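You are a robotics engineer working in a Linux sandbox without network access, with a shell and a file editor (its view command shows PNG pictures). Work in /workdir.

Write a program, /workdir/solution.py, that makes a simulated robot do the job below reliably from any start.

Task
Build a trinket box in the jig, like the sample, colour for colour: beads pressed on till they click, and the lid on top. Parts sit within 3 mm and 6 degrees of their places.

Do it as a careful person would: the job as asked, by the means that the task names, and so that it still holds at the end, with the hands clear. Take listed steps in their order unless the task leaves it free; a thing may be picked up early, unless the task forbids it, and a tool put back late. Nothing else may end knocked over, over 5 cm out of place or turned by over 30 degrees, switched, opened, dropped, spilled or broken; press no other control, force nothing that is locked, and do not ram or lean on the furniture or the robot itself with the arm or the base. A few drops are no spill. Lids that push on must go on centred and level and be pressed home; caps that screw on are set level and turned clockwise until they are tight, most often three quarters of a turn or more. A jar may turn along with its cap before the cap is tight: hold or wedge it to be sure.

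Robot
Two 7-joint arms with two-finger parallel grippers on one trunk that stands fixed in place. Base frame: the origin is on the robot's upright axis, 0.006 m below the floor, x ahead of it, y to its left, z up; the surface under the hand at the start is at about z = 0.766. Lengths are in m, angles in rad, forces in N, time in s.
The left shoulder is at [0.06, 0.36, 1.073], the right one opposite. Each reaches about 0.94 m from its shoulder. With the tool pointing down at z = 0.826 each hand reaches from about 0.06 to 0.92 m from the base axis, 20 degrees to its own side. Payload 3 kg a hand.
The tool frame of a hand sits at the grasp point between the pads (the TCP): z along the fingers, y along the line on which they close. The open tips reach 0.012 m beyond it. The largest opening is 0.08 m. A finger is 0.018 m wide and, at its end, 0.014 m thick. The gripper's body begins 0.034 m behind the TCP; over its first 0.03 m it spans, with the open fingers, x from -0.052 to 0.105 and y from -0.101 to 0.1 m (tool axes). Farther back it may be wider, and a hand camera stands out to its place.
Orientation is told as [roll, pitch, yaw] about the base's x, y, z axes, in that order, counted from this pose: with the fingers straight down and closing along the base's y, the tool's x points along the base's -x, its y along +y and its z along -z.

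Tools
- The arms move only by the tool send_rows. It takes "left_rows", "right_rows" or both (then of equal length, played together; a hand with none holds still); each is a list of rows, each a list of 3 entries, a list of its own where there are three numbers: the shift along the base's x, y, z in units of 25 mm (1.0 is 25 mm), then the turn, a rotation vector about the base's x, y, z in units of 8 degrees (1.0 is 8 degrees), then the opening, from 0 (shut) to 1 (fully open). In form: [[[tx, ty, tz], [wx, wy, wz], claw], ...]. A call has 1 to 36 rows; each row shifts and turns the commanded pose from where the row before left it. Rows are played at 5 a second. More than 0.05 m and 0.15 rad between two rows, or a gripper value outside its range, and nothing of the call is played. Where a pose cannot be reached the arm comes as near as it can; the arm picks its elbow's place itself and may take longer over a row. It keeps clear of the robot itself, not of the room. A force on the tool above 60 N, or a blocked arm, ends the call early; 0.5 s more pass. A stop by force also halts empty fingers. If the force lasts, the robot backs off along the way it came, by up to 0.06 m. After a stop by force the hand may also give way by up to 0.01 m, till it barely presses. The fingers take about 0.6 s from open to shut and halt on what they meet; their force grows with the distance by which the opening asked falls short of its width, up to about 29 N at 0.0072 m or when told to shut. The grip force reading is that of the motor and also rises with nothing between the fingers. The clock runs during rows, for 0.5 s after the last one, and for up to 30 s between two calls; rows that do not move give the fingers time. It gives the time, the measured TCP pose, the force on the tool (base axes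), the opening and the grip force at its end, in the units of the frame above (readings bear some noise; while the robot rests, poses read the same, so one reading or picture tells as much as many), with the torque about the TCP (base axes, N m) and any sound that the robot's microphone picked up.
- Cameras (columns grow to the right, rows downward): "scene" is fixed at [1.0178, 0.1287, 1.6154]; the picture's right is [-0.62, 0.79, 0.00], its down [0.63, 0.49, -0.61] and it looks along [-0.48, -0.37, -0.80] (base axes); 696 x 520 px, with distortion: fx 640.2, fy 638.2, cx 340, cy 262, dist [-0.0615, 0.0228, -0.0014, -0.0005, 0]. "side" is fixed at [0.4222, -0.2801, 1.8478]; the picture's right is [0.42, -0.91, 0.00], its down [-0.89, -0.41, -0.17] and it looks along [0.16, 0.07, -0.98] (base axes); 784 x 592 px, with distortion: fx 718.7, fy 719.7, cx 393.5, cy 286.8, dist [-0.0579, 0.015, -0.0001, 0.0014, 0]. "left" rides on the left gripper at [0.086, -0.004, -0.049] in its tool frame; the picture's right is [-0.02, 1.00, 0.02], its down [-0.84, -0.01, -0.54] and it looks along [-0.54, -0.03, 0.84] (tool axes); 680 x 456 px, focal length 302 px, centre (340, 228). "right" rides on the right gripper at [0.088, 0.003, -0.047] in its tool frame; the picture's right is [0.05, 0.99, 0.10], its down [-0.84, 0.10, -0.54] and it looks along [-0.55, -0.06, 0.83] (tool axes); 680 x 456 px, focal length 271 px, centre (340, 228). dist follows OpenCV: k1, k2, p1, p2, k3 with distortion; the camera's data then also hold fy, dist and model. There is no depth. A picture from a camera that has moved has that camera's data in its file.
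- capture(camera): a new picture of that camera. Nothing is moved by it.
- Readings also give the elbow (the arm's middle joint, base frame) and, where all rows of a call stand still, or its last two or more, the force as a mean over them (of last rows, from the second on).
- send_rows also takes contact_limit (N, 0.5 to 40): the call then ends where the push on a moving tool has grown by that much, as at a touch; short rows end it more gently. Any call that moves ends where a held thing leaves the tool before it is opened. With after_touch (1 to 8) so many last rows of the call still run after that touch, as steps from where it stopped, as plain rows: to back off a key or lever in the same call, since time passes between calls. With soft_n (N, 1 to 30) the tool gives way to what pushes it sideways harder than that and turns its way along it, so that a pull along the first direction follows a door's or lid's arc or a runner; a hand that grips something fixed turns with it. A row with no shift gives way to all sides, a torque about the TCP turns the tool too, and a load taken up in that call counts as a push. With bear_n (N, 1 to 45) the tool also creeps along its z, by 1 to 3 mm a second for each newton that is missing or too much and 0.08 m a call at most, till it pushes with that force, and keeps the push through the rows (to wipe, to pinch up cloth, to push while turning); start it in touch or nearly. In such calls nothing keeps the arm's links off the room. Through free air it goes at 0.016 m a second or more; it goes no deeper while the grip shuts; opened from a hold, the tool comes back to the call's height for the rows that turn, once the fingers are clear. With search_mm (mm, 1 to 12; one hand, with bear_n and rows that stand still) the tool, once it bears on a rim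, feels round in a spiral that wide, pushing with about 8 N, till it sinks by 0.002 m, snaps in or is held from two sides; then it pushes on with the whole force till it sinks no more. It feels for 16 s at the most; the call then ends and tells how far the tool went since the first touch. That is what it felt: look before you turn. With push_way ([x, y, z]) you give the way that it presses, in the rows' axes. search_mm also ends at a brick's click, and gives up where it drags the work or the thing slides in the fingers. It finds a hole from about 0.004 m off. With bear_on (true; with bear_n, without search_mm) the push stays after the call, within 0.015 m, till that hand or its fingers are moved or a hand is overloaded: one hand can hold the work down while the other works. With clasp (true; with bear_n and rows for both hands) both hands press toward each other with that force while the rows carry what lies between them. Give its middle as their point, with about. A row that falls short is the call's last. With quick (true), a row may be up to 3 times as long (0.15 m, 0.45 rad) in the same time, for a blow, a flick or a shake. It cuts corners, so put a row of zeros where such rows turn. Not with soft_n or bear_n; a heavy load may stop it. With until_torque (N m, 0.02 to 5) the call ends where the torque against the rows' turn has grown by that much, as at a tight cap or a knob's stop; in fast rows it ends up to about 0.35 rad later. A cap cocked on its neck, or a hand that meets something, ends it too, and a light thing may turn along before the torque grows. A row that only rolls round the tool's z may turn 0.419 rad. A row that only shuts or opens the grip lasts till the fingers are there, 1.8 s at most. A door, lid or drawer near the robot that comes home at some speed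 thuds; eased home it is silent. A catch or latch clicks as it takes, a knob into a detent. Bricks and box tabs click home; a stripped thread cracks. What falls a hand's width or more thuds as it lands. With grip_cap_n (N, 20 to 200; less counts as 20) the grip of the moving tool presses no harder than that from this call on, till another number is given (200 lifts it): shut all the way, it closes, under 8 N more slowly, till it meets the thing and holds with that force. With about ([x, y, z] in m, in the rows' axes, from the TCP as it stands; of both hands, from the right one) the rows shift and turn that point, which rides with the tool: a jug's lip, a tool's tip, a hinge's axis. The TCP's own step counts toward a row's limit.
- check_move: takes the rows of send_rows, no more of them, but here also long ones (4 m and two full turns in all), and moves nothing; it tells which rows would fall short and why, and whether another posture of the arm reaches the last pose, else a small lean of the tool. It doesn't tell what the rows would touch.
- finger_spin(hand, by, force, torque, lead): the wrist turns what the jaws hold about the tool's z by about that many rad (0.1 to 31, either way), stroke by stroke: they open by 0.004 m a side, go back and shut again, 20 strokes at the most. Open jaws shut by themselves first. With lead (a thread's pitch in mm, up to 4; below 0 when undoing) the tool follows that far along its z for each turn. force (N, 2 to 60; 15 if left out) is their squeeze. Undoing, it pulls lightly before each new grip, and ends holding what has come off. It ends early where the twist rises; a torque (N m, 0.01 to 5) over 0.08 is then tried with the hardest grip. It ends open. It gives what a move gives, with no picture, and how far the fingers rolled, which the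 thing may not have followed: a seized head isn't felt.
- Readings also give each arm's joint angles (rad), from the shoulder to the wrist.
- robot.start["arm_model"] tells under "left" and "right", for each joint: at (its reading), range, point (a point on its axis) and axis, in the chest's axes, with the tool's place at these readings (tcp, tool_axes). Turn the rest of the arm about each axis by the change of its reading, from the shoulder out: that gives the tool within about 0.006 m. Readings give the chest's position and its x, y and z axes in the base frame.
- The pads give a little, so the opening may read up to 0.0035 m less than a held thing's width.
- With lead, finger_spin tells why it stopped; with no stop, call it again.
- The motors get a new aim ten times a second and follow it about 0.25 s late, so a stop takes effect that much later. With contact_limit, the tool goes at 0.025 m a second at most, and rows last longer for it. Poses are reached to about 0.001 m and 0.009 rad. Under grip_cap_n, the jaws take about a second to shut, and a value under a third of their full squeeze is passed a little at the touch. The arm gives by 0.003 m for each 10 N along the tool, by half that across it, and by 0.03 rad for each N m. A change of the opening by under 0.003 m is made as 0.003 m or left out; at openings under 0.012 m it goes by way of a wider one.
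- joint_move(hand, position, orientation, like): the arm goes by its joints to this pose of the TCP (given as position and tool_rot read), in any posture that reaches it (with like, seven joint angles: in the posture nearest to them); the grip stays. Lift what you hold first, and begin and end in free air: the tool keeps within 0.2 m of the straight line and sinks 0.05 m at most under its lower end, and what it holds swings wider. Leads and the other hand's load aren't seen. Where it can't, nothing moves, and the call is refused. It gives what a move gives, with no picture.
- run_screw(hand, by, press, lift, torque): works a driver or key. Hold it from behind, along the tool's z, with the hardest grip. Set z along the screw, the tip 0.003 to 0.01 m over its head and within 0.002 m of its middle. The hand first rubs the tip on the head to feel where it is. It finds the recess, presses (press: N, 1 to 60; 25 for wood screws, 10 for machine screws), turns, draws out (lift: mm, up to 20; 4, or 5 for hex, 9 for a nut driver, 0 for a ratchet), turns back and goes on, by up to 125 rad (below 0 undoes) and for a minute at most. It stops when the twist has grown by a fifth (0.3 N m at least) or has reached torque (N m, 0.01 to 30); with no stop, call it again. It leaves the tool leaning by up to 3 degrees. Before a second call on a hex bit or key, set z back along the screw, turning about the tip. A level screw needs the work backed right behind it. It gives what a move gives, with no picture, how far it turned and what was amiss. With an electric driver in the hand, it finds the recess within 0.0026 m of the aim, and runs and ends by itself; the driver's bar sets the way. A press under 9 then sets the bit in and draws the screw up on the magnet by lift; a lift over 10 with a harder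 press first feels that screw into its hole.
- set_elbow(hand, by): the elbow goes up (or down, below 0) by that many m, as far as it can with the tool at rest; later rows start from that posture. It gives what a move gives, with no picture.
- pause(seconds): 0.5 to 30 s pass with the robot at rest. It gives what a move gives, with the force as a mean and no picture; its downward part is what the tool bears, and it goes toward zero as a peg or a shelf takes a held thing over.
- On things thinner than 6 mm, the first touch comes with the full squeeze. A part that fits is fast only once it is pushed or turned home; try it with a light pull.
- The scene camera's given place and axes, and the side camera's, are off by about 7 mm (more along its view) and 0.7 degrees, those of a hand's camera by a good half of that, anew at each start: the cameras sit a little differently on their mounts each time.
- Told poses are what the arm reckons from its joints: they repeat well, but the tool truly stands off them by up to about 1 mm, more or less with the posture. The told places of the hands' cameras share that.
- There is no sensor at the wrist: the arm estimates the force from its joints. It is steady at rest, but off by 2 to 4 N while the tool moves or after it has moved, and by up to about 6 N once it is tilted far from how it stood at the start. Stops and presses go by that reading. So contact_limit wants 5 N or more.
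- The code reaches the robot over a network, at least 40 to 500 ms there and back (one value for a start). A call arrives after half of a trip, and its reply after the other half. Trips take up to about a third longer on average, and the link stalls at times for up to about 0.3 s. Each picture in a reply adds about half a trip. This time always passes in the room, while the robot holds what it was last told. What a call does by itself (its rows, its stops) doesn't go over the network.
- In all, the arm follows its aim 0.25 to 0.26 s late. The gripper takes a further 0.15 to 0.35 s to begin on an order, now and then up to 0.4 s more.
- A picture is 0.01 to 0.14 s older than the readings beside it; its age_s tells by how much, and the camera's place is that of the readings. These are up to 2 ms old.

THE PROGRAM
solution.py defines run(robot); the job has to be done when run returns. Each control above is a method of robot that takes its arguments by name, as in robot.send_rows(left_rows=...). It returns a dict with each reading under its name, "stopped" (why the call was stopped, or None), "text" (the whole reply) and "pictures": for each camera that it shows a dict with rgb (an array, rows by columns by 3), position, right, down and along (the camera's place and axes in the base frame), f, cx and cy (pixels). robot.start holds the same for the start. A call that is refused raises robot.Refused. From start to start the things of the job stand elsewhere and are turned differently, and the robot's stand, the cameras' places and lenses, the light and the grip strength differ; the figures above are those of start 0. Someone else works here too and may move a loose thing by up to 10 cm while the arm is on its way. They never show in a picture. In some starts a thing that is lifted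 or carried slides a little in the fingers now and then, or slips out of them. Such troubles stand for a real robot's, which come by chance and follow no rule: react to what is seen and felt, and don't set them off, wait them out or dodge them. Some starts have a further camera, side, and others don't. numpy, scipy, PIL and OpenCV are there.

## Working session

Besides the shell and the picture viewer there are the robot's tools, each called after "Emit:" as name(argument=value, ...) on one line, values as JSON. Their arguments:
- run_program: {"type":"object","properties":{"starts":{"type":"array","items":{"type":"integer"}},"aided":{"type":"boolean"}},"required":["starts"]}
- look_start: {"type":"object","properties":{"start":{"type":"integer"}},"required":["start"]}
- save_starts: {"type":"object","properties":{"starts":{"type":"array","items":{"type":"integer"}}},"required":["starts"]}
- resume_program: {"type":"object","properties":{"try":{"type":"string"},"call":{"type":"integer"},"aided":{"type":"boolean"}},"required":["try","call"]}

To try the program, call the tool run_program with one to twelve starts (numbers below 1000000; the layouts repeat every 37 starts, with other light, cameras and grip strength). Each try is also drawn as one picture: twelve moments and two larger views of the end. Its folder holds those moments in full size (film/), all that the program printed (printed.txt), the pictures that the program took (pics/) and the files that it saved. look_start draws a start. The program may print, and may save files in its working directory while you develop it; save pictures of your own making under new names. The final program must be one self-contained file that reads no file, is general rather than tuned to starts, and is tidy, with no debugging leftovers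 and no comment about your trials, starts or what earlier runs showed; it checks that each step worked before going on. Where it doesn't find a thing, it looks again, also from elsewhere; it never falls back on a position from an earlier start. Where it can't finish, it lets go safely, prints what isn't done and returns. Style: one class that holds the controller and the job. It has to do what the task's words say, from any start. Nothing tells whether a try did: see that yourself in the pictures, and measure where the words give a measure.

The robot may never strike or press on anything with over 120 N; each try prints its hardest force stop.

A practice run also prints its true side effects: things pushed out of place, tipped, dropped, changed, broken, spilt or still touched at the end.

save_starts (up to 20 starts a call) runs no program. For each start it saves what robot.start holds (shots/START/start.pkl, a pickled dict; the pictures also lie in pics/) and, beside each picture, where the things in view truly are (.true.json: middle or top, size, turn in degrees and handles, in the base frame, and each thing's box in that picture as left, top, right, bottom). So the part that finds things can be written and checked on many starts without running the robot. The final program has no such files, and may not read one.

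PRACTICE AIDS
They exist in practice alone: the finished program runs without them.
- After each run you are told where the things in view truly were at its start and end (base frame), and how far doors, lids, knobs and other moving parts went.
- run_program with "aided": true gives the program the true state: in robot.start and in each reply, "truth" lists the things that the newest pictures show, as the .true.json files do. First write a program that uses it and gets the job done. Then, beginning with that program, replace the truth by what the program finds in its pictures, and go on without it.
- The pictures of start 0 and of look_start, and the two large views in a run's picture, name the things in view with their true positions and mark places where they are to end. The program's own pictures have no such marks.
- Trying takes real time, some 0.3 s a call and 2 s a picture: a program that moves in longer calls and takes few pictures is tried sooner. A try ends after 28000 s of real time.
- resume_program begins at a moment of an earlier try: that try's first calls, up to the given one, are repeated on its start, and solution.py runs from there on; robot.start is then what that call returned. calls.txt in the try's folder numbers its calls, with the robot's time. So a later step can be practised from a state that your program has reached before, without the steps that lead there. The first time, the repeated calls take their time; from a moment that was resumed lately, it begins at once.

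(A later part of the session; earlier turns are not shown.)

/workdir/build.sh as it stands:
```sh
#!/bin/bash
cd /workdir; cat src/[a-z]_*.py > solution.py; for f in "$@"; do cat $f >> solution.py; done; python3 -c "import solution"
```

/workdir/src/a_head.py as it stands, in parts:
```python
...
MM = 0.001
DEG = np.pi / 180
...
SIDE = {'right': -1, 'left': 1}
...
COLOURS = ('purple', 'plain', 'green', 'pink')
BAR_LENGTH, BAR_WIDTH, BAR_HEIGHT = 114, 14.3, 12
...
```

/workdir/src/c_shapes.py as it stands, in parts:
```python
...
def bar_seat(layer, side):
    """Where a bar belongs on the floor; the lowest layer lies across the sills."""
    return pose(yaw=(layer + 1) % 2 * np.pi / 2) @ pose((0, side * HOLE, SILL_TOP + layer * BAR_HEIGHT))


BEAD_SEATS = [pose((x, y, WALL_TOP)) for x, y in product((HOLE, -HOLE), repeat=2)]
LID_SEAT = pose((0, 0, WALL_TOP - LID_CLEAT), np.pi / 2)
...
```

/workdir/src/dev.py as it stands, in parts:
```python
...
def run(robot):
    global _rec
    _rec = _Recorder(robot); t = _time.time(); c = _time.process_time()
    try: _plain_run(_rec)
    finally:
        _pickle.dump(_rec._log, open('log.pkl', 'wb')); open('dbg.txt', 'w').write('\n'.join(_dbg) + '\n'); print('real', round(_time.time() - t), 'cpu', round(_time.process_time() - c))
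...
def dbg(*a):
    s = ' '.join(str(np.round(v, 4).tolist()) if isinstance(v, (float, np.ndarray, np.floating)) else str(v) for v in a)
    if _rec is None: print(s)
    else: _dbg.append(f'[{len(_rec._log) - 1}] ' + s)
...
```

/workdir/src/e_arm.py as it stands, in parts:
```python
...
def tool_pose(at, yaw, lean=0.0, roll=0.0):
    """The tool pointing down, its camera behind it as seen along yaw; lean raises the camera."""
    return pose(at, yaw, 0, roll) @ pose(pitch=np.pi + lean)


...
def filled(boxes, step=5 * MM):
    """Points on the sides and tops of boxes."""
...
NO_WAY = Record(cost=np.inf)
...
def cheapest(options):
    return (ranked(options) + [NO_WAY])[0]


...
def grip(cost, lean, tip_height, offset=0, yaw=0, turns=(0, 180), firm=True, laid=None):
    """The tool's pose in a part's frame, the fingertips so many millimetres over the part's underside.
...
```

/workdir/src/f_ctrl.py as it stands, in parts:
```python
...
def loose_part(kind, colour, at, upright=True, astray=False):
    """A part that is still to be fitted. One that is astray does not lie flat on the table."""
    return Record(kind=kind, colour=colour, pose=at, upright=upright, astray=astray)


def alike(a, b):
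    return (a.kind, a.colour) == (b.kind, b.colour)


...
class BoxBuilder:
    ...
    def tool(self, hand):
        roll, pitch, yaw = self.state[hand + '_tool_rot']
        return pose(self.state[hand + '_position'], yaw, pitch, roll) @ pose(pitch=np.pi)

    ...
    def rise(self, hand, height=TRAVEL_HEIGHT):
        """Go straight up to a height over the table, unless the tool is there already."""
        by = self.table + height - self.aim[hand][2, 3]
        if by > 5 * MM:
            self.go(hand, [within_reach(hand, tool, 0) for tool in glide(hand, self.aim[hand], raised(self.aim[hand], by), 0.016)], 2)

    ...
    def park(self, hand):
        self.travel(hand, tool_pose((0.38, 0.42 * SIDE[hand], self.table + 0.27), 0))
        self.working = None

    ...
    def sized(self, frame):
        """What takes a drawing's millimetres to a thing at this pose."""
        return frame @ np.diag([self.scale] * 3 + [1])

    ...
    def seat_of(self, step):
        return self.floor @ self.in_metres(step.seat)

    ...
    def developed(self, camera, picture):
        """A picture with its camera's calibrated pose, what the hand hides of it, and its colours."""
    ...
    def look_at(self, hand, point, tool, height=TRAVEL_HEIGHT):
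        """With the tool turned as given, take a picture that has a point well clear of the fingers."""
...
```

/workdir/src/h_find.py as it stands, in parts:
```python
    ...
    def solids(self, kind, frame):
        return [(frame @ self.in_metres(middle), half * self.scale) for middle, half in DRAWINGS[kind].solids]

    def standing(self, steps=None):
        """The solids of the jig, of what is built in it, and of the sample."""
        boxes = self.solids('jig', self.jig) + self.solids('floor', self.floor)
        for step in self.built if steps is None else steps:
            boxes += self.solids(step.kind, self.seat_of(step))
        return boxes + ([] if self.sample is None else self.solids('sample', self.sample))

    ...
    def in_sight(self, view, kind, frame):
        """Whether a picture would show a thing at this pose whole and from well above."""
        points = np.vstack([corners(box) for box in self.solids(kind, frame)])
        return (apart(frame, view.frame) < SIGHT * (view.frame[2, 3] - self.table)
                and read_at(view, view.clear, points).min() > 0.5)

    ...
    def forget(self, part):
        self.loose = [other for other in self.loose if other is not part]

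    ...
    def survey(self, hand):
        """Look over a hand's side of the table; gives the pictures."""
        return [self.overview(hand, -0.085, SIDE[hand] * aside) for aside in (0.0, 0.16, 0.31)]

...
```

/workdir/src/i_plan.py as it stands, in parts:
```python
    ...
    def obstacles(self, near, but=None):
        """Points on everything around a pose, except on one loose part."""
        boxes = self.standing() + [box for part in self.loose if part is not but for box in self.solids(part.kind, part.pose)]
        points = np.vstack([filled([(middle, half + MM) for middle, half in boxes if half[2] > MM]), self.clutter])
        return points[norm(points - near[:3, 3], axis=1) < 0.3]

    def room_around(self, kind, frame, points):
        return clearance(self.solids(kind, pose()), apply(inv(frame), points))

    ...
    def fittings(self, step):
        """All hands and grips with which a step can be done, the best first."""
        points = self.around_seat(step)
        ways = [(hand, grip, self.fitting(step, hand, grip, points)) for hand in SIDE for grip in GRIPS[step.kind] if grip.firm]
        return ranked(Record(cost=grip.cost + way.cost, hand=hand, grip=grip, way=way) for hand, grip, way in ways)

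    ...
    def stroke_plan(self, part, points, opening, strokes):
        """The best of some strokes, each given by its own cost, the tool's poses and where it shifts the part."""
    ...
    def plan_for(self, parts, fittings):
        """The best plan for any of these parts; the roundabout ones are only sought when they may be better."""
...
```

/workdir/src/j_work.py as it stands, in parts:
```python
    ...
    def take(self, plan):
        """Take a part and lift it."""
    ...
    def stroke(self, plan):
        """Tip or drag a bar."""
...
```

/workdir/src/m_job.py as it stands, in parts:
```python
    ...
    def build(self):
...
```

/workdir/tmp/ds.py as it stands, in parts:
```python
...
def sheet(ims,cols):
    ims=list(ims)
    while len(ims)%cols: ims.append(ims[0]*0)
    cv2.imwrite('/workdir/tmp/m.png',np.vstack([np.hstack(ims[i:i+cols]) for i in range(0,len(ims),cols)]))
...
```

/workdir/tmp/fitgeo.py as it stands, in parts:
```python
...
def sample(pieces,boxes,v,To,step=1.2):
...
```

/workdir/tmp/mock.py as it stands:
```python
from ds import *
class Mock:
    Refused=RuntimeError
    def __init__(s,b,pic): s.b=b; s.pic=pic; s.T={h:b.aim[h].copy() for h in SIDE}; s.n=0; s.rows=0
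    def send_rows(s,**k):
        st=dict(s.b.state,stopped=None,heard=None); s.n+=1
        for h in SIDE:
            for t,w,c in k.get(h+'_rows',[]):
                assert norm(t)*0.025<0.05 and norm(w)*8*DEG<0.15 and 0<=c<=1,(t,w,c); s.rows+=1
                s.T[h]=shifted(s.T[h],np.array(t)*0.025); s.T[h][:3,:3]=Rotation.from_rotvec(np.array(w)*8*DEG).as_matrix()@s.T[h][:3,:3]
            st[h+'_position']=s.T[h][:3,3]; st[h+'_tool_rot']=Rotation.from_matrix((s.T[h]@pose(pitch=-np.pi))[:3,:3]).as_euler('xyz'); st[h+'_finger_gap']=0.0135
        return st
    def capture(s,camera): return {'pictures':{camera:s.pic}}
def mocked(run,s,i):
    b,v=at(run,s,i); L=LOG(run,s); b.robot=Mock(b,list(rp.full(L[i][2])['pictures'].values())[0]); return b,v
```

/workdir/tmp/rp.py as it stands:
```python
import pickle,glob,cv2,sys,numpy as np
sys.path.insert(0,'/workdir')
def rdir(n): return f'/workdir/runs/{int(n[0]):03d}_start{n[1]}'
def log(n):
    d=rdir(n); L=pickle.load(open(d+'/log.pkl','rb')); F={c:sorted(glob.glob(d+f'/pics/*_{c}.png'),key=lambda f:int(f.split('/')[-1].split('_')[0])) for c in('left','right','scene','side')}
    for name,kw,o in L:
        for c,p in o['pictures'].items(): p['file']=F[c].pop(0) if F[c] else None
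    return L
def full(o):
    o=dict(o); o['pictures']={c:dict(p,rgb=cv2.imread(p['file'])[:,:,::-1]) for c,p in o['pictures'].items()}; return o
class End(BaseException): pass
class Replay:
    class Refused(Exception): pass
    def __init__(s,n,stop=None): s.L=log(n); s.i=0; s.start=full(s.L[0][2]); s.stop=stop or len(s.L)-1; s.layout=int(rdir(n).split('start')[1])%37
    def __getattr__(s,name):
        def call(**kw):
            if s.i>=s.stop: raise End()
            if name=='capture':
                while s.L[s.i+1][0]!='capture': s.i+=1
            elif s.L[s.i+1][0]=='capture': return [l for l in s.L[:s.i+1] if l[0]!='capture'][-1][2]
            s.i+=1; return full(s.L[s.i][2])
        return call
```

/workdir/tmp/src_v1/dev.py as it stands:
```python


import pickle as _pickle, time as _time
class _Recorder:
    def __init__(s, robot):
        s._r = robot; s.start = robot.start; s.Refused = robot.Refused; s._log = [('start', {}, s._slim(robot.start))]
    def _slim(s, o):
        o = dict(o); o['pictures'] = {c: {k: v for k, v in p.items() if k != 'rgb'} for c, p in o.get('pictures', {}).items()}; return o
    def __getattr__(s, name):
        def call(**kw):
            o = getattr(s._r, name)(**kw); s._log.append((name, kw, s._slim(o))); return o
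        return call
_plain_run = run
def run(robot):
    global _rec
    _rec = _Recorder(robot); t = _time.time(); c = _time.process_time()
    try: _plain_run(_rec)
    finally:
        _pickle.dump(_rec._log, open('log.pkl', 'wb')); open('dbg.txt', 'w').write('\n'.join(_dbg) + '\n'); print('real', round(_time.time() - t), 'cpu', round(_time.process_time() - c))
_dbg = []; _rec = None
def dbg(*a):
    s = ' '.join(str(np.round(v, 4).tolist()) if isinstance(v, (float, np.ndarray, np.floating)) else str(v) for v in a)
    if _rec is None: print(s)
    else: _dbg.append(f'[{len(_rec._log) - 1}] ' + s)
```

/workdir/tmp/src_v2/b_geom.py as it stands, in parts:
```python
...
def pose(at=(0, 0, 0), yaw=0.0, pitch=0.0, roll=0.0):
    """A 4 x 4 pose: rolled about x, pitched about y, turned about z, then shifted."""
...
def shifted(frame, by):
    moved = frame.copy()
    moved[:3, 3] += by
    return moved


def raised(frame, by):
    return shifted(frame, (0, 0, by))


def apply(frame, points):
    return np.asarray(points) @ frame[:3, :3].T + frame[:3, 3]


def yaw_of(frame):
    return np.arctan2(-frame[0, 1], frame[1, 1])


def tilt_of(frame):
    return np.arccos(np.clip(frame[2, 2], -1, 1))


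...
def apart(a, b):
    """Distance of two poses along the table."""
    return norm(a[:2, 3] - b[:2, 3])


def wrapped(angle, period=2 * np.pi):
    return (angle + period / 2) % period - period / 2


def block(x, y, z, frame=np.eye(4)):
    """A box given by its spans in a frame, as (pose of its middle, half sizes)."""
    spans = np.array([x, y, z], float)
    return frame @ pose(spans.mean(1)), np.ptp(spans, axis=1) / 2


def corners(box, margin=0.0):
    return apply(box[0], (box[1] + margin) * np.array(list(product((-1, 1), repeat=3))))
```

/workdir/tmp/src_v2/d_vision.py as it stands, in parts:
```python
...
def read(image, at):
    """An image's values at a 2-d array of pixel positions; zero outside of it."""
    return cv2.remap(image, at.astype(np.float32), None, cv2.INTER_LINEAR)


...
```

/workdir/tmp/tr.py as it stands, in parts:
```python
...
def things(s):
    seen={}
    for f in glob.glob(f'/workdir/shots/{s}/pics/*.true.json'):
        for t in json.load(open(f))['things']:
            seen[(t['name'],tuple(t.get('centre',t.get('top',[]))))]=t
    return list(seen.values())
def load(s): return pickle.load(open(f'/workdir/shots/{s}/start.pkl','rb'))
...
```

```bash
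cd /workdir/tmp && cat t8.py tr.py | head -90
```

```text
from ds import *
def world(s):
    b=BoxBuilder(Record(start=tr.load(s))); T=tr.things(s); x,y,a=tr.jig(s)
    bar=[t for t in T if 'bar' in t['name']][0]; b.table=bar['foot_top_z'][0]; b.scale=bar['size'][0]/114
    b.jig=b.floor=pose((x,y,b.table),a*DEG)
    b.sample=b.jig@pose((-0.012,0.347,0.002))
    for t in T:
        k=[k for k,w in(('bar','drilled'),('bead','bead'),('lid','knobbed')) if w in t['name']]
        if k: b.loose.append(Record(kind=k[0],colour=t['name'].split()[0] if k[0]=='bar' else None,pose=pose((*t['centre'][:2],b.table),t['yaw']*DEG),upright=True))
        if 'sample' in t['name']: b.sample=pose((*t['centre'][:2],b.table+0.002),(t['yaw']+90)*DEG)@pose((0.019,0,0))
    b.clutter=filled([block((0.13,0.22),(-0.15,0.06),(0,0.085),b.jig)],0.01)
    return b
if __name__=='__main__':
  for s in map(int,sys.argv[1:]):
    b=world(s); t0=time.time(); out=[]
    steps=[Record(kind='bar',colour=c,seat=bar_seat(l,sd)) for l,c in enumerate(COLOURS) for sd in(-1,1)]+[Record(kind='bead',colour=None,seat=x) for x in BEAD_SEATS]+[Record(kind='lid',colour=None,seat=LID_SEAT)]
    for p in b.loose:
        if apart(p.pose,b.jig)<NEAR_JIG and not b.takings(p,steps[:8]):
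            r=b.relay_plan(p); out.append(f'CLEAR {p.kind} {r.cost:.0f}'+(f' {r.hand[0]}{r.grip.name}' if r.cost<99 else ''))
            if r.cost<99: p.pose=r.put.part
    for i,st in enumerate(steps):
        F=b.fittings(st); C=[p for p in b.loose if (p.kind,p.colour)==(st.kind,st.colour)]
        if not F: out.append(f'{i}:NOFIT')
        if F and C:
          for k in range(3):
            pl=min((b.direct_plan(p,F,b.obstacles(p.pose,p)) for p in C),key=lambda p:p.cost)
            if pl.cost>DETOUR: pl=min([pl]+[b.relay_plan(p,F) for p in C],key=lambda p:p.cost)
            if pl.cost==np.inf: out.append(f'{i}:NONE'); break
            if pl.fit:
                f=pl.fit
                if f.slide>0.004 or pl.cost>2 or f.cost>2: out.append(f'{i}:{pl.hand[0]}{pl.grip.name[0]},{pl.grip.name[2]} c{pl.cost:.0f}/{f.cost:.0f} s{f.slide*1000:.0f}'+(f' R{tilt_of(f.tilt)/DEG:.0f}' if f.rolled else ''))
                b.loose=[p for p in b.loose if p is not pl.part]; break
            out.append(f'{i}:relay {pl.hand[0]}{pl.grip.name} c{pl.cost:.0f}'); pl.part.pose=pl.put.part
        b.built.append(st)
    print(s,f'{time.time()-t0:.0f}s',' | '.join(out),flush=True)
import json,glob,pickle
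def things(s):
    seen={}
    for f in glob.glob(f'/workdir/shots/{s}/pics/*.true.json'):
        for t in json.load(open(f))['things']:
            seen[(t['name'],tuple(t.get('centre',t.get('top',[]))))]=t
    return list(seen.values())
def load(s): return pickle.load(open(f'/workdir/shots/{s}/start.pkl','rb'))
import numpy as np, cv2
def proj(p,X):
    X=np.asarray(X,float); R=np.array([p['right'],p['down'],p['along']]); c=(X-p['position'])@R.T
    z=np.maximum(c[...,2],1e-6); x=c[...,0]/z; y=c[...,1]/z
    if 'dist' in p:
        k1,k2,p1,p2,k3=p['dist']; r2=x*x+y*y; k=1+k1*r2+k2*r2**2+k3*r2**3
        x,y=x*k+2*p1*x*y+p2*(r2+2*x*x), y*k+p1*(r2+2*y*y)+2*p2*x*y
    return np.stack([p['f']*x+p['cx'],p.get('fy',p['f'])*y+p['cy']],-1)
def top(p,z,x0,x1,y0,y1,res):
    xs=np.arange(x1,x0,-res); ys=np.arange(y1,y0,-res)
    G=np.stack(list(np.meshgrid(xs,ys,indexing='ij'))+[np.full((len(xs),len(ys)),z)],-1)
    uv=proj(p,G).astype(np.float32)
    return cv2.remap(p['rgb'],uv[...,0],uv[...,1],cv2.INTER_LINEAR)
JIG={0:(0.642,-0.235,-5),2:(0.77,-0.138,3),4:(0.805,-0.094,4),11:(0.833,-0.13,-1),13:(0.824,-0.168,-3),14:(0.783,-0.155,-7),16:(0.79,-0.15,-7),24:(0.783,-0.265,-5)}
def jig(s):
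    if s in JIG: return JIG[s]
    t=[t for t in things(s) if 'floor' in t['name']][0]; return (t['centre'][0],t['centre'][1],t['yaw']+90)
```

```bash
cd /workdir/tmp && cat > t8.py <<'E'
from mock import *
def world(s):
    b=BoxBuilder(Record(start=tr.load(s))); T=tr.things(s); x,y,a=tr.jig(s)
    bar=[t for t in T if 'bar' in t['name']][0]; b.table=bar['foot_top_z'][0]; b.scale=bar['size'][0]/114
    b.jig=b.floor=pose((x,y,b.table),wrapped(a*DEG,np.pi))
    b.sample=b.jig@pose((-0.012,0.347,0.005))
    for t in T:
        k=[k for k,w in(('bar','drilled'),('bead','bead'),('lid','knobbed')) if w in t['name']]
        if k: b.loose.append(loose_part(k[0],t['name'].split()[0] if k[0]=='bar' else None,pose((*t['centre'][:2],b.table),t['yaw']*DEG)))
        if 'sample' in t['name']: b.sample=pose((*t['centre'][:2],b.table+0.005),(t['yaw']+90)*DEG)@pose((0.019,0,0))
    b.clutter=filled([block((0.13,0.22),(-0.15,0.06),(0,0.085),b.jig)],0.01)
    b.steps=[Record(kind='bar',colour=c,seat=bar_seat(l,sd)) for l,c in enumerate(COLOURS) for sd in(-1,1)]+[Record(kind='bead',colour=None,seat=x) for x in BEAD_SEATS]+[Record(kind='lid',colour=None,seat=LID_SEAT)]
    return b
def cover(s):
    b=world(s); st=tr.load(s); b.robot=Mock(b,None); V=[]
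    def look(h):
        p=dict(st['pictures'][h]); F=b.tool(h)@b.told_mount[h]; p.update(position=F[:3,3],right=F[:3,0],down=F[:3,1],along=F[:3,2]); b.state[h+'_finger_gap']=0.08
        return b.developed(h,p)
    b.look=look; b.notice=lambda v:None
    for h in SIDE: V+=b.survey(h)
    n=[(sum(b.in_sight(v,p.kind,p.pose) for v in V),p) for p in b.loose]
    return [k for k,p in n],[(p.kind,(apply(inv(b.jig),p.pose[:3,3])[:2]*1000).round().tolist()) for k,p in n if k==0]
if __name__=='__main__':
  for s in map(int,sys.argv[1:]):
    b=world(s); t0=time.time(); out=[]
    for i,st in enumerate(b.steps):
        F=b.fittings(st); C=[p for p in b.loose if alike(p,st)]
        if not F: out.append(f'{i}:NOFIT')
        if F and C:
          for k in range(4):
            P=b.plan_for(C,F)
            if not P: out.append(f'{i}:NONE'); break
            pl=min(P,key=lambda plan: plan.cost + 10 * apart(plan.part.pose, b.seat_of(st)))
            if pl.action=='fit':
                f=pl.way
                if f.slide>0.004 or pl.cost>3 or f.cost>2 or st.kind=='bead' and pl.grip.name[0]>8: out.append(f'{i}:{pl.hand[0]}{pl.grip.name[0]},{pl.grip.name[2]} c{pl.cost:.0f}/{f.cost:.0f}'+(f' s{f.slide*1000:.0f}' if f.slide else '')+(f' R{tilt_of(f.tilt)/DEG:.0f}' if f.rolled else ''))
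                b.forget(pl.part); break
            if pl.action=='lay': out.append(f'{i}:lay {pl.hand[0]}{pl.grip.name[0]} c{pl.cost:.0f}'); pl.part.pose=pl.put.part
            else: out.append(f'{i}:drag c{pl.cost:.0f}'); pl.part.pose=shifted(pl.part.pose,pl.shift)
        b.built.append(st)
    print(s,f'{time.time()-t0:.0f}s',cover(s)[1] or '',' | '.join(out),flush=True)
E
(python3 t8.py $(seq 0 2 24) > a.txt 2>&1 &  python3 t8.py $(seq 1 2 23) > b.txt 2>&1; wait); cat a.txt b.txt | sort -n | cut -c1-330
```

```text
0 9s  0:r10,30 c2/3 s27 | 1:r10,30 c3/2 s18 | 3:drag c13 | 3:lay r45 c10
1 2s  0:r0,8 c0/3 s24
2 2s  0:r10,8 c1/3 s27 | 1:r10,30 c3/1 s12 | 5:r38,30 c4/0
3 3s  0:r10,8 c0/3 s27 | 1:lay r30 c14 | 1:r0,8 c0/1 s6
4 4s  0:r10,8 c0/28 s50 R8 | 1:lay r38 c11 | 2:lay l0 c8 | 3:lay l-15 c8 | 4:r10,8 c0/26 s28 R8 | 5:r30,30 c4/0 | 8:r16,0 c0/0
5 4s  0:r0,8 c0/2 s24 | 1:lay r30 c11 | 1:r0,8 c0/1 s6
6 3s  0:r20,8 c0/3 s30 | 1:r20,30 c4/2 s18 | 4:r20,8 c0/1 s6 | 5:drag c12
7 2s  0:r0,19 c1/3 s24 | 1:r20,30 c4/2 s15
8 4s  0:r0,8 c0/3 s24 | 5:lay r0 c9 | 7:r38,30 c5/0
9 11s  0:r0,8 c0/3 s24 | 1:lay l10 c8 | 2:r20,19 c2/1 s6 | 3:r20,30 c4/0 s3 | 5:drag c13 | 5:drag c13 | 5:drag c13 | 5:drag c13
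10 3s  0:r0,8 c1/2 s24 | 3:drag c12
11 5s  0:r30,19 c0/29 s50 R8 | 1:drag c13 | 1:drag c13 | 1:lay l20 c9 | 1:r0,30 c2/1 s12 | 4:lay r-15 c7 | 4:r10,8 c0/28 s28 R12 | 5:NONE | 7:drag c12 | 7:lay r30 c12 | 8:r24,0 c0/0 | 9:r16,0 c0/0
12 10s  0:r0,8 c0/2 s24 | 1:r0,30 c3/2 s15 | 3:drag c13 | 3:drag c13 | 3:drag c13 | 3:drag c13 | 7:lay r0 c11
13 4s  0:r38,30 c1/6 s39 | 1:lay r-15 c7 | 2:r30,8 c3/1 s12 | 3:lay r45 c11 | 4:r30,30 c2/4 s15 | 7:drag c13 | 7:lay r38 c10 | 8:r16,0 c0/0
14 2s  0:r0,8 c0/3 s24 | 1:r20,8 c2/1 s12
15 6s  0:r0,19 c1/2 s24 | 1:r0,8 c0/1 s6 | 3:r30,30 c3/1 s6 | 4:lay l30 c8 | 5:lay r10 c12
16 3s  0:r20,19 c1/3 s30 | 1:r0,8 c0/1 s6 | 3:r20,19 c2/1 s9 | 7:lay r38 c10
17 9s  0:l38,30 c0/32 s53 R16 | 1:r20,30 c2/2 s18 | 2:lay r-15 c8 | 3:drag c15 | 3:drag c15 | 3:drag c15 | 3:drag c15 | 4:r20,8 c2/33 s30 R24 | 5:lay l0 c7 | 5:r0,8 c1/2 | 7:lay r45 c12 | 8:l24,0 c0/0 | 9:r32,0 c0/0 | 11:r16,0 c2/0
18 5s  0:r0,8 c0/3 s24 | 1:lay r30 c12 | 3:NONE | 7:r20,30 c4/0 s3
19 5s  0:r0,8 c0/2 s24 | 1:r0,8 c0/1 s6 | 5:drag c14 | 7:lay r45 c12
20 5s  0:r10,8 c0/3 s27 | 5:lay l-15 c7 | 6:lay r-15 c10 | 7:lay r38 c11
21 2s  0:r0,8 c0/3 s24 | 1:r45,30 c5/1 s12
22 2s  0:r0,8 c0/2 s24
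23 4s  0:r0,8 c0/3 s24 | 5:lay r45 c10
24 2s  0:r0,8 c0/3 s24 | 1:r20,8 c3/1 s12 | 7:r38,30 c4/0
```

```bash
cd /workdir/tmp && cat > t30.py <<'E'
from t8 import *
def topview(b,part=None,extra=(),txt='',W=0.42,z=1.0):
    n=int(W*1000*z); im=np.full((n,n,3),255,np.uint8); c=part.pose[:3,3] if part else b.jig[:3,3]
    def px(P): P=np.atleast_2d(P); return np.c_[n/2-(P[:,1]-c[1])*1000*z, n/2-(P[:,0]-c[0])*1000*z].round().astype(np.int32)
    for box in sorted(b.standing(),key=lambda bx:bx[0][2,3]+bx[1][2]):
        h=(box[0][2,3]+box[1][2]-b.table)*1000; cv2.fillConvexPoly(im,cv2.convexHull(px(corners(box))),(int(max(0,220-h*4)),)*3)
    for u in px(b.clutter): cv2.circle(im,tuple(u.tolist()),1,(0,0,0),-1)
    COL=dict(purple=(160,0,120),plain=(90,180,220),green=(0,160,0),pink=(180,130,255))
    for p in b.loose:
        for box in b.solids(p.kind,p.pose):
            H=cv2.convexHull(px(corners(box))); cv2.fillConvexPoly(im,H,COL.get(p.colour,(0,200,255)))
            if p is part: cv2.polylines(im,[H],True,(0,0,255),2)
    for box in extra: cv2.polylines(im,[cv2.convexHull(px(corners(box)))],True,(255,0,0),1)
    cv2.putText(im,txt,(5,18),0,0.6,(0,0,255),2); return im
if __name__=='__main__':
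  ims=[]
  for a in sys.argv[1:]:
    s,n=map(int,a.split(':')); b=world(s); b.built=b.steps[:n]; st=b.steps[n]
    C=sorted([p for p in b.loose if alike(p,st)],key=lambda p:b.room_around(p.kind,p.pose,b.obstacles(p.pose,p)))
    ims.append(topview(b,C[0],txt=a,W=0.36))
  sheet(ims,4)
E
python3 t30.py 9:5 12:3 17:3 11:5 18:3 0:3 6:5 10:3 11:1 13:7 19:5 11:7
```

```text
(no output)
```

View /workdir/tmp/m.png

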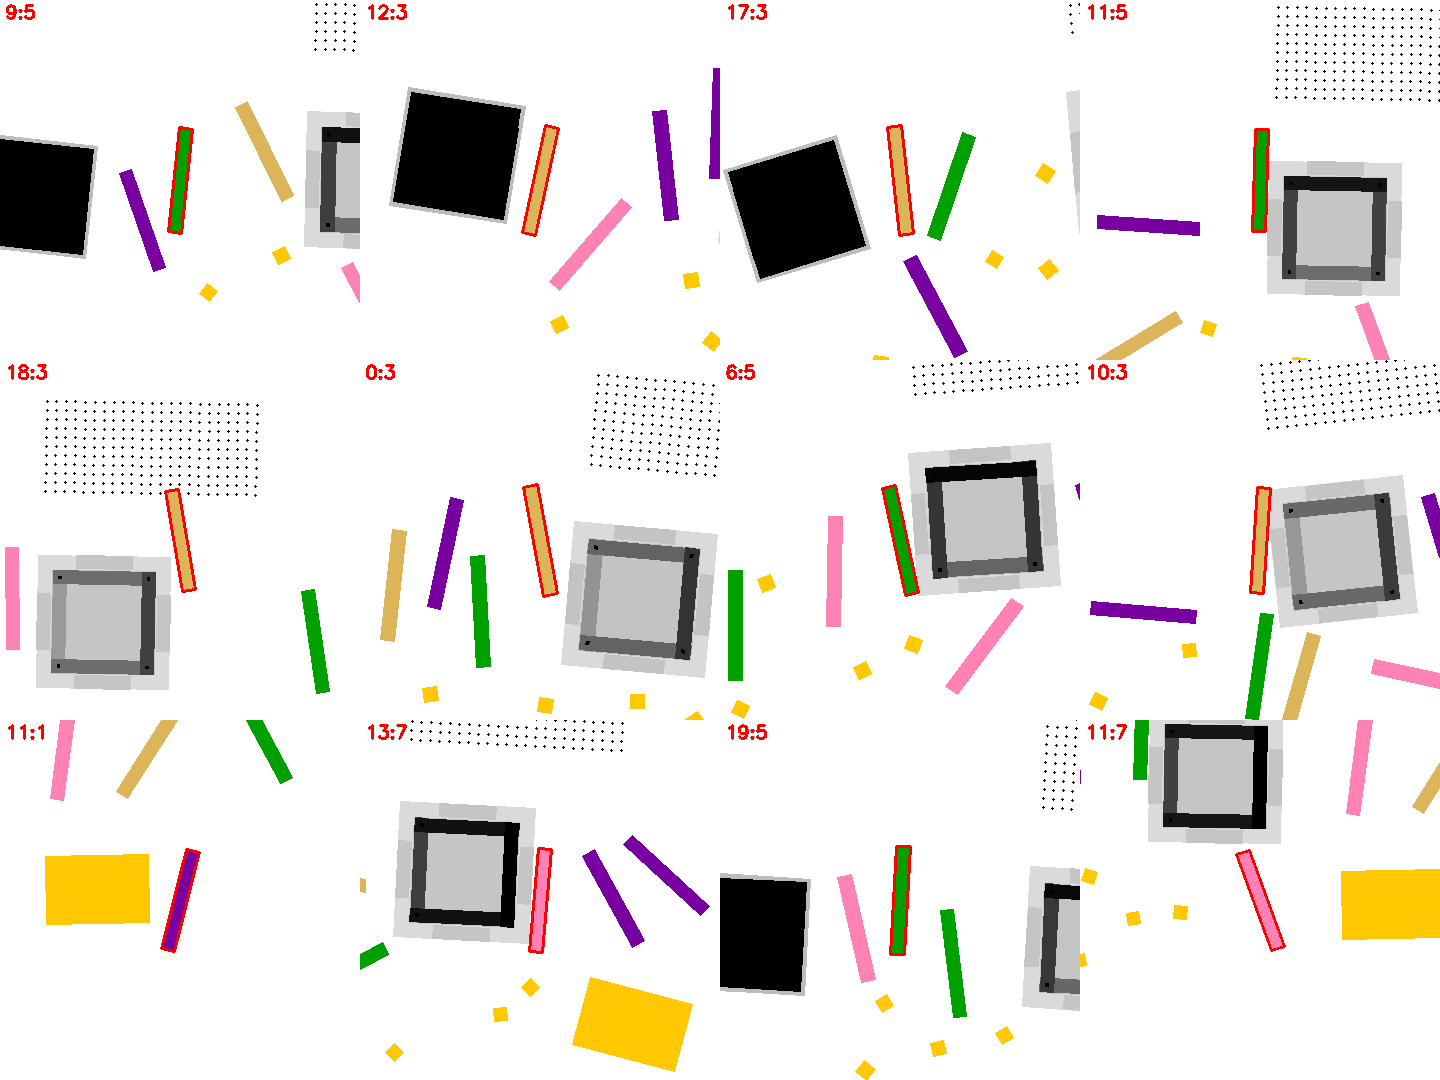

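```bash
cd /workdir && python3 - <<'E'
import sys; sys.path.insert(0,'tmp')
import rp
L=rp.log((11,2)); T=L[0][2]['truth']
print({t['name'] for t in T}); print([t for t in T if 'bar' in t['name']][0]); print([t for t in T if 'sample' in t['name']])
E
grep -n "NEAR_JIG" -r tmp/src_v2 | head; grep -n "def clear" -A14 tmp/src_v2/*.py | grep -v clearance | tail -20
```

```text
{'pink drilled bar', 'knobbed stick lid', 'corner bead', 'plain drilled bar', 'green drilled bar', 'sample trinket box', 'purple drilled bar'}
{'name': 'purple drilled bar', 'centre': [0.751, -0.23, 0.77], 'size': [0.106, 0.013, 0.011], 'yaw': 19.0, 'tilt': 0, 'foot_top_z': [0.764, 0.776]}
[{'name': 'sample trinket box', 'centre': [0.733, 0.214, 0.809], 'size': [0.112, 0.15, 0.089], 'yaw': -85.0, 'tilt': 0, 'foot_top_z': [0.764, 0.854]}]
tmp/src_v2/a_head.py:45:NEAR_JIG = 0.14             # parts nearer than this may be walled in as the box grows
tmp/src_v2/i_plan.py:104:            onward += 10 * (apart(moved.pose, self.jig) < NEAR_JIG)
tmp/src_v2/i_plan.py:122:            put.cost += 10 * (apart(moved.pose, self.jig) < NEAR_JIG)
tmp/src_v2/m_job.py:8:            if apart(part.pose, self.jig) < NEAR_JIG and step.kind == 'bar' and not self.takings(part, walls):
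tmp/src_v2/e_arm.py-77-    """The least distance from points to boxes that lie along the axes."""
tmp/src_v2/e_arm.py-78-    return min(np.sqrt((np.maximum(abs(points - middle[:3, 3]) - half, 0) ** 2).sum(1).min(initial=1.0))
tmp/src_v2/e_arm.py-79-               for middle, half in boxes)
tmp/src_v2/e_arm.py-80-
tmp/src_v2/e_arm.py-81-
tmp/src_v2/e_arm.py-82-def hand_room(hand, tool, gap, points):
tmp/src_v2/e_arm.py-83-    """The least distance from points to the fingers, the hand and the wrist."""
tmp/src_v2/e_arm.py-84-    local = apply(inv(tool), points)
tmp/src_v2/e_arm.py-85-    x, y, _ = apply(inv(tool), shoulder(hand))
tmp/src_v2/e_arm.py-86-    wrist = np.r_[np.array([x, y]) * WRIST_OFFSET / np.hypot(x, y), -TOOL_LENGTH]
tmp/src_v2/e_arm.py-87-    above = local[local[:, 2] < -0.025]
tmp/src_v2/e_arm.py-89-               norm(above - wrist, axis=1).min(initial=1.0) - 0.085)
tmp/src_v2/e_arm.py-90-
```

```bash
cd /workdir/tmp && cat > mkexp.py <<'E'
# mkexp.py body.py : aided dev solution; builder is set up from truth (no calibration), then body(b) runs
from t8 import *
import subprocess
W={}
for s in range(25):
    b=world(s); W[s]=(np.round(tr.load(s)['left_position'][:2],3).tolist()+np.round(tr.load(s)['right_position'][:2],3).tolist(),[float(v) for v in (*b.jig[:2,3],yaw_of(b.jig),*b.sample[:2,3],yaw_of(b.sample))],[float(v) for p in b.loose if p.kind=='lid' for v in p.pose[:2,3]])
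open('_res.py','w').write(f'''
_W={W!r}
def truth_parts(b,T):
    out=[]
    for t in T:
        k=[k for k,w in(('bar','drilled'),('bead','bead'),('lid','knobbed')) if w in t['name']]
        if k: p=loose_part(k[0],t['name'].split()[0] if k[0]=='bar' else None,pose((*t['centre'][:2],b.table),t['yaw']*DEG)); p.t=t; out.append(p)
    return out
def _plain_run(robot):
    b=BoxBuilder(robot); T=robot.start['truth']; bar=[t for t in T if 'bar' in t['name']][0]; b.table=bar['foot_top_z'][0]; b.scale=bar['size'][0]/114
    smp=[t for t in T if 'sample' in t['name']][0]
    b.tag=min(_W,key=lambda s:norm(np.array(_W[s][1][3:5])-smp['centre'][:2])); w=_W[b.tag][1]
    b.jig=b.floor=pose((*w[:2],b.table),w[2]); b.sample=pose((*w[3:5],b.table+0.005),w[5]); b.loose=truth_parts(b,T)
    b.clutter=filled([block((0.13,0.22),(-0.15,0.06),(0,0.085),b.jig)],0.01); b.park('left'); body(b)
'''+open(sys.argv[1]).read())
subprocess.run(['/workdir/build.sh','src/dev.py','tmp/_res.py'])
E
sed -i "s/b.tag=min(_W,key=lambda s:norm(np.array(_W\[s\]\[1\]\[3:5\])-smp\['centre'\]\[:2\]))/b.tag=min(_W,key=lambda s:norm(np.array(_W[s][1][3:5])-(pose(smp['centre'],(smp['yaw']+90)*DEG)@pose((0.019,0,0)))[:2,3]))/" mkexp.py
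cat > e_drag.py <<'E'
def body(b):
    # way (deg from bar axis), tool yaw from bar axis, lean, sideways offset of the touch, depth
    V=[(90,90,12,0,4),(90,90,12,-3.5,4),(0,90,12,0,4),(45,60,12,0,4),(90,90,0,0,4),(90,90,28,0,4),(0,0,45,0,4),(90,90,12,0,8)]
    for way,ty,lean,off,depth in V:
        opts=[]
        for part in [p for p in b.loose if p.kind=='bar' and p.t['tilt']==0]:
            pts=b.obstacles(part.pose,part); near=cKDTree(pts[:,:2]); axis=apply(b.sized(part.pose),np.outer(np.linspace(-50,50,26),(1,0,0))); S=[]
            for flip,f2 in product((0,180),(0,180)):
                d=(part.pose@pose(yaw=(way+flip)*DEG))[:3,0]; shift=0.06*d
                room=min(near.query((axis+shift*k/8)[:,:2])[0].min() for k in range(9))
                if room<0.015 or apply(inv(b.jig),axis+shift)[:,0].min()<-0.17: continue
                touch=shifted(part.pose@tool_pose((0,0,BAR_HEIGHT*b.scale),(ty+f2)*DEG,lean*DEG),off*MM*d); start=touch@pose((0.009 if lean else 0,0,-0.012)); pr=raised(start,-depth*MM)
                S.append((-10*min(room,0.04),[start,pr,shifted(pr,shift)],shift))
            opts.append(b.stroke_plan(part,pts[pts[:,2]>b.table+0.008],0,S))
        plan=cheapest(opts)
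        if plan is NO_WAY: dbg('X',way,ty,lean,off,'none'); continue
        before=plan.part.pose.copy()
        try: b.stroke(plan)
        except Mishap as m: dbg('X',m); b.rise(plan.hand); continue
        b.claw[plan.hand]=1; b.look_at(plan.hand,plan.part.pose[:3,3],tool_pose((0,0,0),yaw_of(plan.take.tool),0.2))
        T=truth_parts(b,_rec._log[-1][2]['truth']); n=min([p for p in T if alike(p,plan.part)],key=lambda p:apart(p.pose,plan.part.pose),default=None)
        if n is None: dbg('X unseen'); continue
        dbg('X',way,ty,lean,off,depth,'err',((inv(plan.part.pose)@n.pose)[:2,3]*1000).round(),'yaw',round(wrapped(yaw_of(inv(before)@n.pose),np.pi)/DEG),'tilt',n.t['tilt'])
        plan.part.pose,plan.part.t=n.pose,n.t
E
python3 mkexp.py e_drag.py
```

```text
(no output)
```

Emit:
run_program(starts=[1,2,14,21,22], aided=true)

```text
start 1: the program ran to its end; ended at 177 s after 70 calls; force stops 0; side effects: none; picture: runs/013_start1/film.png
truly, at the start (base frame, m): purple drilled bar middle [0.748, -0.034, 0.756], turned -12.0 degrees; purple drilled bar middle [0.737, -0.511, 0.756], turned -59.0 degrees; plain drilled bar middle [0.563, -0.375, 0.756], turned -170.0 degrees; plain drilled bar middle [0.601, -0.014, 0.756], turned 14.0 degrees; green drilled bar middle [0.748, -0.093, 0.756], turned -15.0 degrees; green drilled bar middle [0.576, -0.171, 0.756], turned 79.0 degrees; pink drilled bar middle [0.628, 0.024, 0.756], turned 14.0 degrees; pink drilled bar middle [0.639, -0.325, 0.756], turned 176.0 degrees; knobbed stick lid middle [0.606, -0.499, 0.764], turned -142.0 degrees; corner bead middle [0.664, -0.101, 0.758], turned 85.0 degrees; corner bead middle [0.661, -0.28, 0.758], turned -165.0 degrees; corner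 bead middle [0.545, -0.25, 0.758], turned -132.0 degrees; corner bead middle [0.549, -0.138, 0.758], turned -171.0 degrees; dowelled stick floor middle [0.708, -0.196, 0.786], turned -96.0 degrees; sample trinket box middle [0.707, 0.149, 0.795], turned -99.0 degrees; cotton rag middle [0.745, 0.391, 0.751], its own corners [[0.601, 0.527, 0.752], [0.607, 0.267, 0.752], [0.872, 0.266, 0.751], [0.867, 0.525, 0.752]], 100% lying open
truly, at the end (base frame, m): purple drilled bar middle [0.805, -0.045, 0.756], turned -12.0 degrees; purple drilled bar middle [0.704, -0.413, 0.756], turned -61.0 degrees; plain drilled bar middle [0.563, -0.375, 0.756], turned -170.0 degrees; plain drilled bar middle [0.615, -0.072, 0.756], turned 14.0 degrees; green drilled bar middle [0.748, -0.093, 0.756], turned -15.0 degrees; green drilled bar middle [0.576, -0.171, 0.756], turned 79.0 degrees; pink drilled bar middle [0.628, 0.024, 0.756], turned 14.0 degrees; pink drilled bar middle [0.639, -0.325, 0.756], turned 176.0 degrees; knobbed stick lid middle [0.606, -0.499, 0.764], turned -142.0 degrees; corner bead middle [0.664, -0.101, 0.758], turned 85.0 degrees; corner bead middle [0.661, -0.28, 0.758], turned -165.0 degrees; corner bead middle [0.545, -0.25, 0.758], turned -132.0 degrees; corner bead middle [0.549, -0.138, 0.758], turned -171.0 degrees; square stick pot middle [0.94, -0.355, 0.774], turned -177.0 degrees; wood chip middle [0.875, -0.591, 0.828], turned -123.0 degrees; dowelled stick floor middle [0.708, -0.196, 0.786], turned -96.0 degrees
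real 174 cpu 2

start 2: the program ran to its end; ended at 211 s after 78 calls; force stops 0; side effects: none; picture: runs/013_start2/film.png
truly, at the start (base frame, m): purple drilled bar middle [0.751, -0.23, 0.77], turned 19.0 degrees; purple drilled bar middle [0.767, -0.011, 0.77], turned 133.0 degrees; plain drilled bar middle [0.82, -0.342, 0.77], turned -118.0 degrees; plain drilled bar middle [0.794, -0.527, 0.77], turned -71.0 degrees; green drilled bar middle [0.617, -0.067, 0.77], turned 57.0 degrees; green drilled bar middle [0.678, -0.072, 0.77], turned 85.0 degrees; pink drilled bar middle [0.708, 0.043, 0.77], turned 25.0 degrees; pink drilled bar middle [0.7, -0.469, 0.77], turned 3.0 degrees; knobbed stick lid middle [0.647, -0.35, 0.779], turned -104.0 degrees; corner bead middle [0.598, 0.086, 0.772], turned -90.0 degrees; corner bead middle [0.617, 0.05, 0.772], turned 16.0 degrees; corner bead middle [0.737, -0.35, 0.772], turned 55.0 degrees; corner bead middle [0.676, -0.222, 0.772], turned 60.0 degrees; sample trinket box middle [0.733, 0.214, 0.809], turned -85.0 degrees
truly, at the end (base frame, m): purple drilled bar middle [0.751, -0.23, 0.77], turned 19.0 degrees; purple drilled bar middle [0.767, -0.011, 0.77], turned 133.0 degrees; plain drilled bar middle [0.821, -0.344, 0.77], turned -118.0 degrees; plain drilled bar middle [0.842, -0.549, 0.77], turned -71.0 degrees; green drilled bar middle [0.617, -0.067, 0.77], turned 57.0 degrees; green drilled bar middle [0.678, -0.072, 0.77], turned 85.0 degrees; pink drilled bar middle [0.684, 0.094, 0.77], turned 25.0 degrees; pink drilled bar middle [0.709, -0.532, 0.771], turned 3.0 degrees; knobbed stick lid middle [0.647, -0.35, 0.779], turned -104.0 degrees; corner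 bead middle [0.598, 0.086, 0.772], turned -90.0 degrees; corner bead middle [0.617, 0.05, 0.772], turned 16.0 degrees; corner bead middle [0.737, -0.35, 0.772], turned 55.0 degrees; corner bead middle [0.676, -0.222, 0.772], turned 60.0 degrees; dowelled stick floor middle [0.774, -0.134, 0.8], turned -87.0 degrees; wood chip middle [1.088, -0.535, 0.843], turned -12.0 degrees; green turf mat middle [1.112, -0.461, 0.838], turned -87.0 degrees
real 165 cpu 2

start 14: the program ran to its end; ended at 120 s after 56 calls; force stops 0; side effects: none; picture: runs/013_start14/film.png
truly, at the start (base frame, m): purple drilled bar middle [0.757, -0.509, 0.767], turned -51.0 degrees; purple drilled bar middle [0.65, -0.157, 0.767], turned 70.0 degrees; plain drilled bar middle [0.686, 0.036, 0.767], turned 12.0 degrees; plain drilled bar middle [0.693, 0.099, 0.767], turned -17.0 degrees; green drilled bar middle [0.816, 0.082, 0.767], turned -156.0 degrees; green drilled bar middle [0.828, -0.396, 0.767], turned 66.0 degrees; pink drilled bar middle [0.823, -0.035, 0.767], turned -15.0 degrees; pink drilled bar middle [0.791, -0.368, 0.767], turned 80.0 degrees; knobbed stick lid middle [0.708, -0.361, 0.776], turned -93.0 degrees; corner bead middle [0.62, -0.089, 0.769], turned 62.0 degrees; corner bead middle [0.655, -0.017, 0.769], turned -18.0 degrees; corner bead middle [0.751, -0.006, 0.769], turned 133.0 degrees; corner bead middle [0.67, -0.075, 0.769], turned 163.0 degrees; sample trinket box middle [0.79, 0.198, 0.806], turned -84.0 degrees
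truly, at the end (base frame, m): purple drilled bar middle [0.819, -0.558, 0.767], turned -50.0 degrees; purple drilled bar middle [0.65, -0.157, 0.767], turned 70.0 degrees; plain drilled bar middle [0.686, 0.036, 0.767], turned 12.0 degrees; plain drilled bar middle [0.693, 0.099, 0.767], turned -17.0 degrees; green drilled bar middle [0.816, 0.082, 0.767], turned -156.0 degrees; green drilled bar middle [0.828, -0.396, 0.767], turned 66.0 degrees; pink drilled bar middle [0.823, -0.035, 0.767], turned -15.0 degrees; pink drilled bar middle [0.791, -0.368, 0.767], turned 80.0 degrees; knobbed stick lid middle [0.708, -0.361, 0.776], turned -93.0 degrees; corner bead middle [0.62, -0.089, 0.769], turned 62.0 degrees; corner bead middle [0.655, -0.017, 0.769], turned -18.0 degrees; corner bead middle [0.751, -0.006, 0.769], turned 133.0 degrees; corner bead middle [0.67, -0.075, 0.769], turned 163.0 degrees; wood chip middle [0.94, -0.553, 0.839], turned -121.0 degrees; green turf mat middle [1.061, -0.533, 0.835], turned -96.0 degrees; craft stick middle [1.029, -0.658, 0.843], turned -139.0 degrees
real 100 cpu 1

start 21: the program ran to its end; ended at 123 s after 54 calls; force stops 0; side effects: stick was pushed out of place; stick was pushed out of place; picture: runs/013_start21/film.png
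truly, at the start (base frame, m): purple drilled bar middle [0.643, -0.091, 0.766], turned 7.0 degrees; purple drilled bar middle [0.743, -0.339, 0.766], turned 48.0 degrees; plain drilled bar middle [0.602, -0.369, 0.766], turned -1.0 degrees; plain drilled bar middle [0.521, 0.001, 0.766], turned 112.0 degrees; green drilled bar middle [0.56, -0.195, 0.766], turned -104.0 degrees; green drilled bar middle [0.731, -0.512, 0.766], turned 148.0 degrees; pink drilled bar middle [0.689, -0.03, 0.766], turned 3.0 degrees; pink drilled bar middle [0.626, -0.558, 0.766], turned 97.0 degrees; knobbed stick lid middle [0.553, -0.455, 0.774], turned 80.0 degrees; corner bead middle [0.561, -0.312, 0.768], turned 13.0 degrees; corner bead middle [0.525, -0.07, 0.768], turned -103.0 degrees; corner bead middle [0.515, -0.31, 0.768], turned -104.0 degrees; corner bead middle [0.509, -0.201, 0.768], turned -162.0 degrees; sample trinket box middle [0.648, 0.121, 0.804], turned -36.0 degrees; dowelled stick floor middle [0.664, -0.229, 0.795], turned -94.0 degrees
truly, at the end (base frame, m): purple drilled bar middle [0.699, -0.086, 0.766], turned 7.0 degrees; purple drilled bar middle [0.743, -0.339, 0.766], turned 48.0 degrees; plain drilled bar middle [0.602, -0.369, 0.766], turned -1.0 degrees; plain drilled bar middle [0.521, 0.001, 0.766], turned 112.0 degrees; green drilled bar middle [0.56, -0.195, 0.766], turned -104.0 degrees; green drilled bar middle [0.782, -0.502, 0.766], turned 147.0 degrees; pink drilled bar middle [0.689, -0.03, 0.766], turned 3.0 degrees; pink drilled bar middle [0.636, -0.615, 0.766], turned 97.0 degrees; knobbed stick lid middle [0.553, -0.455, 0.774], turned 80.0 degrees; corner bead middle [0.561, -0.312, 0.768], turned 13.0 degrees; corner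 bead middle [0.525, -0.07, 0.768], turned -103.0 degrees; corner bead middle [0.515, -0.31, 0.768], turned -104.0 degrees; corner bead middle [0.509, -0.201, 0.768], turned -162.0 degrees; wood chip middle [0.867, -0.612, 0.838], turned -122.0 degrees; green turf mat middle [0.986, -0.593, 0.833], turned -97.0 degrees; square stick pot middle [0.905, -0.359, 0.782], turned -148.0 degrees
real 155 cpu 1

start 22: the program crashed; ended at 0 s after 0 calls; force stops 0; side effects: none; picture: runs/013_start22/film.png
truly, at the start (base frame, m): purple drilled bar middle [0.556, 0.005, 0.772], turned -106.0 degrees; purple drilled bar middle [0.648, -0.306, 0.772], turned -168.0 degrees; plain drilled bar middle [0.702, -0.063, 0.772], turned -160.0 degrees; plain drilled bar middle [0.648, -0.464, 0.772], turned -127.0 degrees; green drilled bar middle [0.66, 0.055, 0.772], turned -162.0 degrees; green drilled bar middle [0.66, -0.26, 0.772], turned -161.0 degrees; pink drilled bar middle [0.702, -0.35, 0.772], turned 159.0 degrees; pink drilled bar middle [0.65, 0.098, 0.772], turned -179.0 degrees; knobbed stick lid middle [0.776, -0.478, 0.781], turned 36.0 degrees; corner bead middle [0.588, -0.061, 0.774], turned -126.0 degrees; corner bead middle [0.556, -0.095, 0.774], turned -106.0 degrees; corner bead middle [0.701, 0.006, 0.774], turned 12.0 degrees; corner bead middle [0.571, -0.355, 0.774], turned -163.0 degrees; dowelled stick floor middle [0.719, -0.165, 0.803], turned -91.0 degrees
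truly, at the end (base frame, m): purple drilled bar middle [0.556, 0.005, 0.772], turned -106.0 degrees; purple drilled bar middle [0.648, -0.306, 0.772], turned -168.0 degrees; plain drilled bar middle [0.702, -0.063, 0.772], turned -160.0 degrees; plain drilled bar middle [0.648, -0.464, 0.772], turned -127.0 degrees; green drilled bar middle [0.66, 0.055, 0.772], turned -162.0 degrees; green drilled bar middle [0.66, -0.26, 0.772], turned -161.0 degrees; pink drilled bar middle [0.702, -0.35, 0.772], turned 159.0 degrees; pink drilled bar middle [0.65, 0.098, 0.772], turned -179.0 degrees; knobbed stick lid middle [0.776, -0.478, 0.781], turned 36.0 degrees; corner bead middle [0.588, -0.061, 0.774], turned -126.0 degrees; corner bead middle [0.556, -0.095, 0.774], turned -106.0 degrees; corner bead middle [0.701, 0.006, 0.774], turned 12.0 degrees; corner bead middle [0.571, -0.355, 0.774], turned -163.0 degrees; dowelled stick floor middle [0.719, -0.165, 0.803], turned -91.0 degrees
real 0 cpu 0
Traceback (most recent call last):
  File "solution.py", line 1594, in run
    try: _plain_run(_rec)
         ~~~~~~~~~~^^^^^^
  File "solution.py", line 1625, in _plain_run
    smp=[t for t in T if 'sample' in t['name']][0]
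        ~~~~~~~~~~~~~~~~~~~~~~~~~~~~~~~~~~~~~~~^^^
IndexError: list index out of range
```

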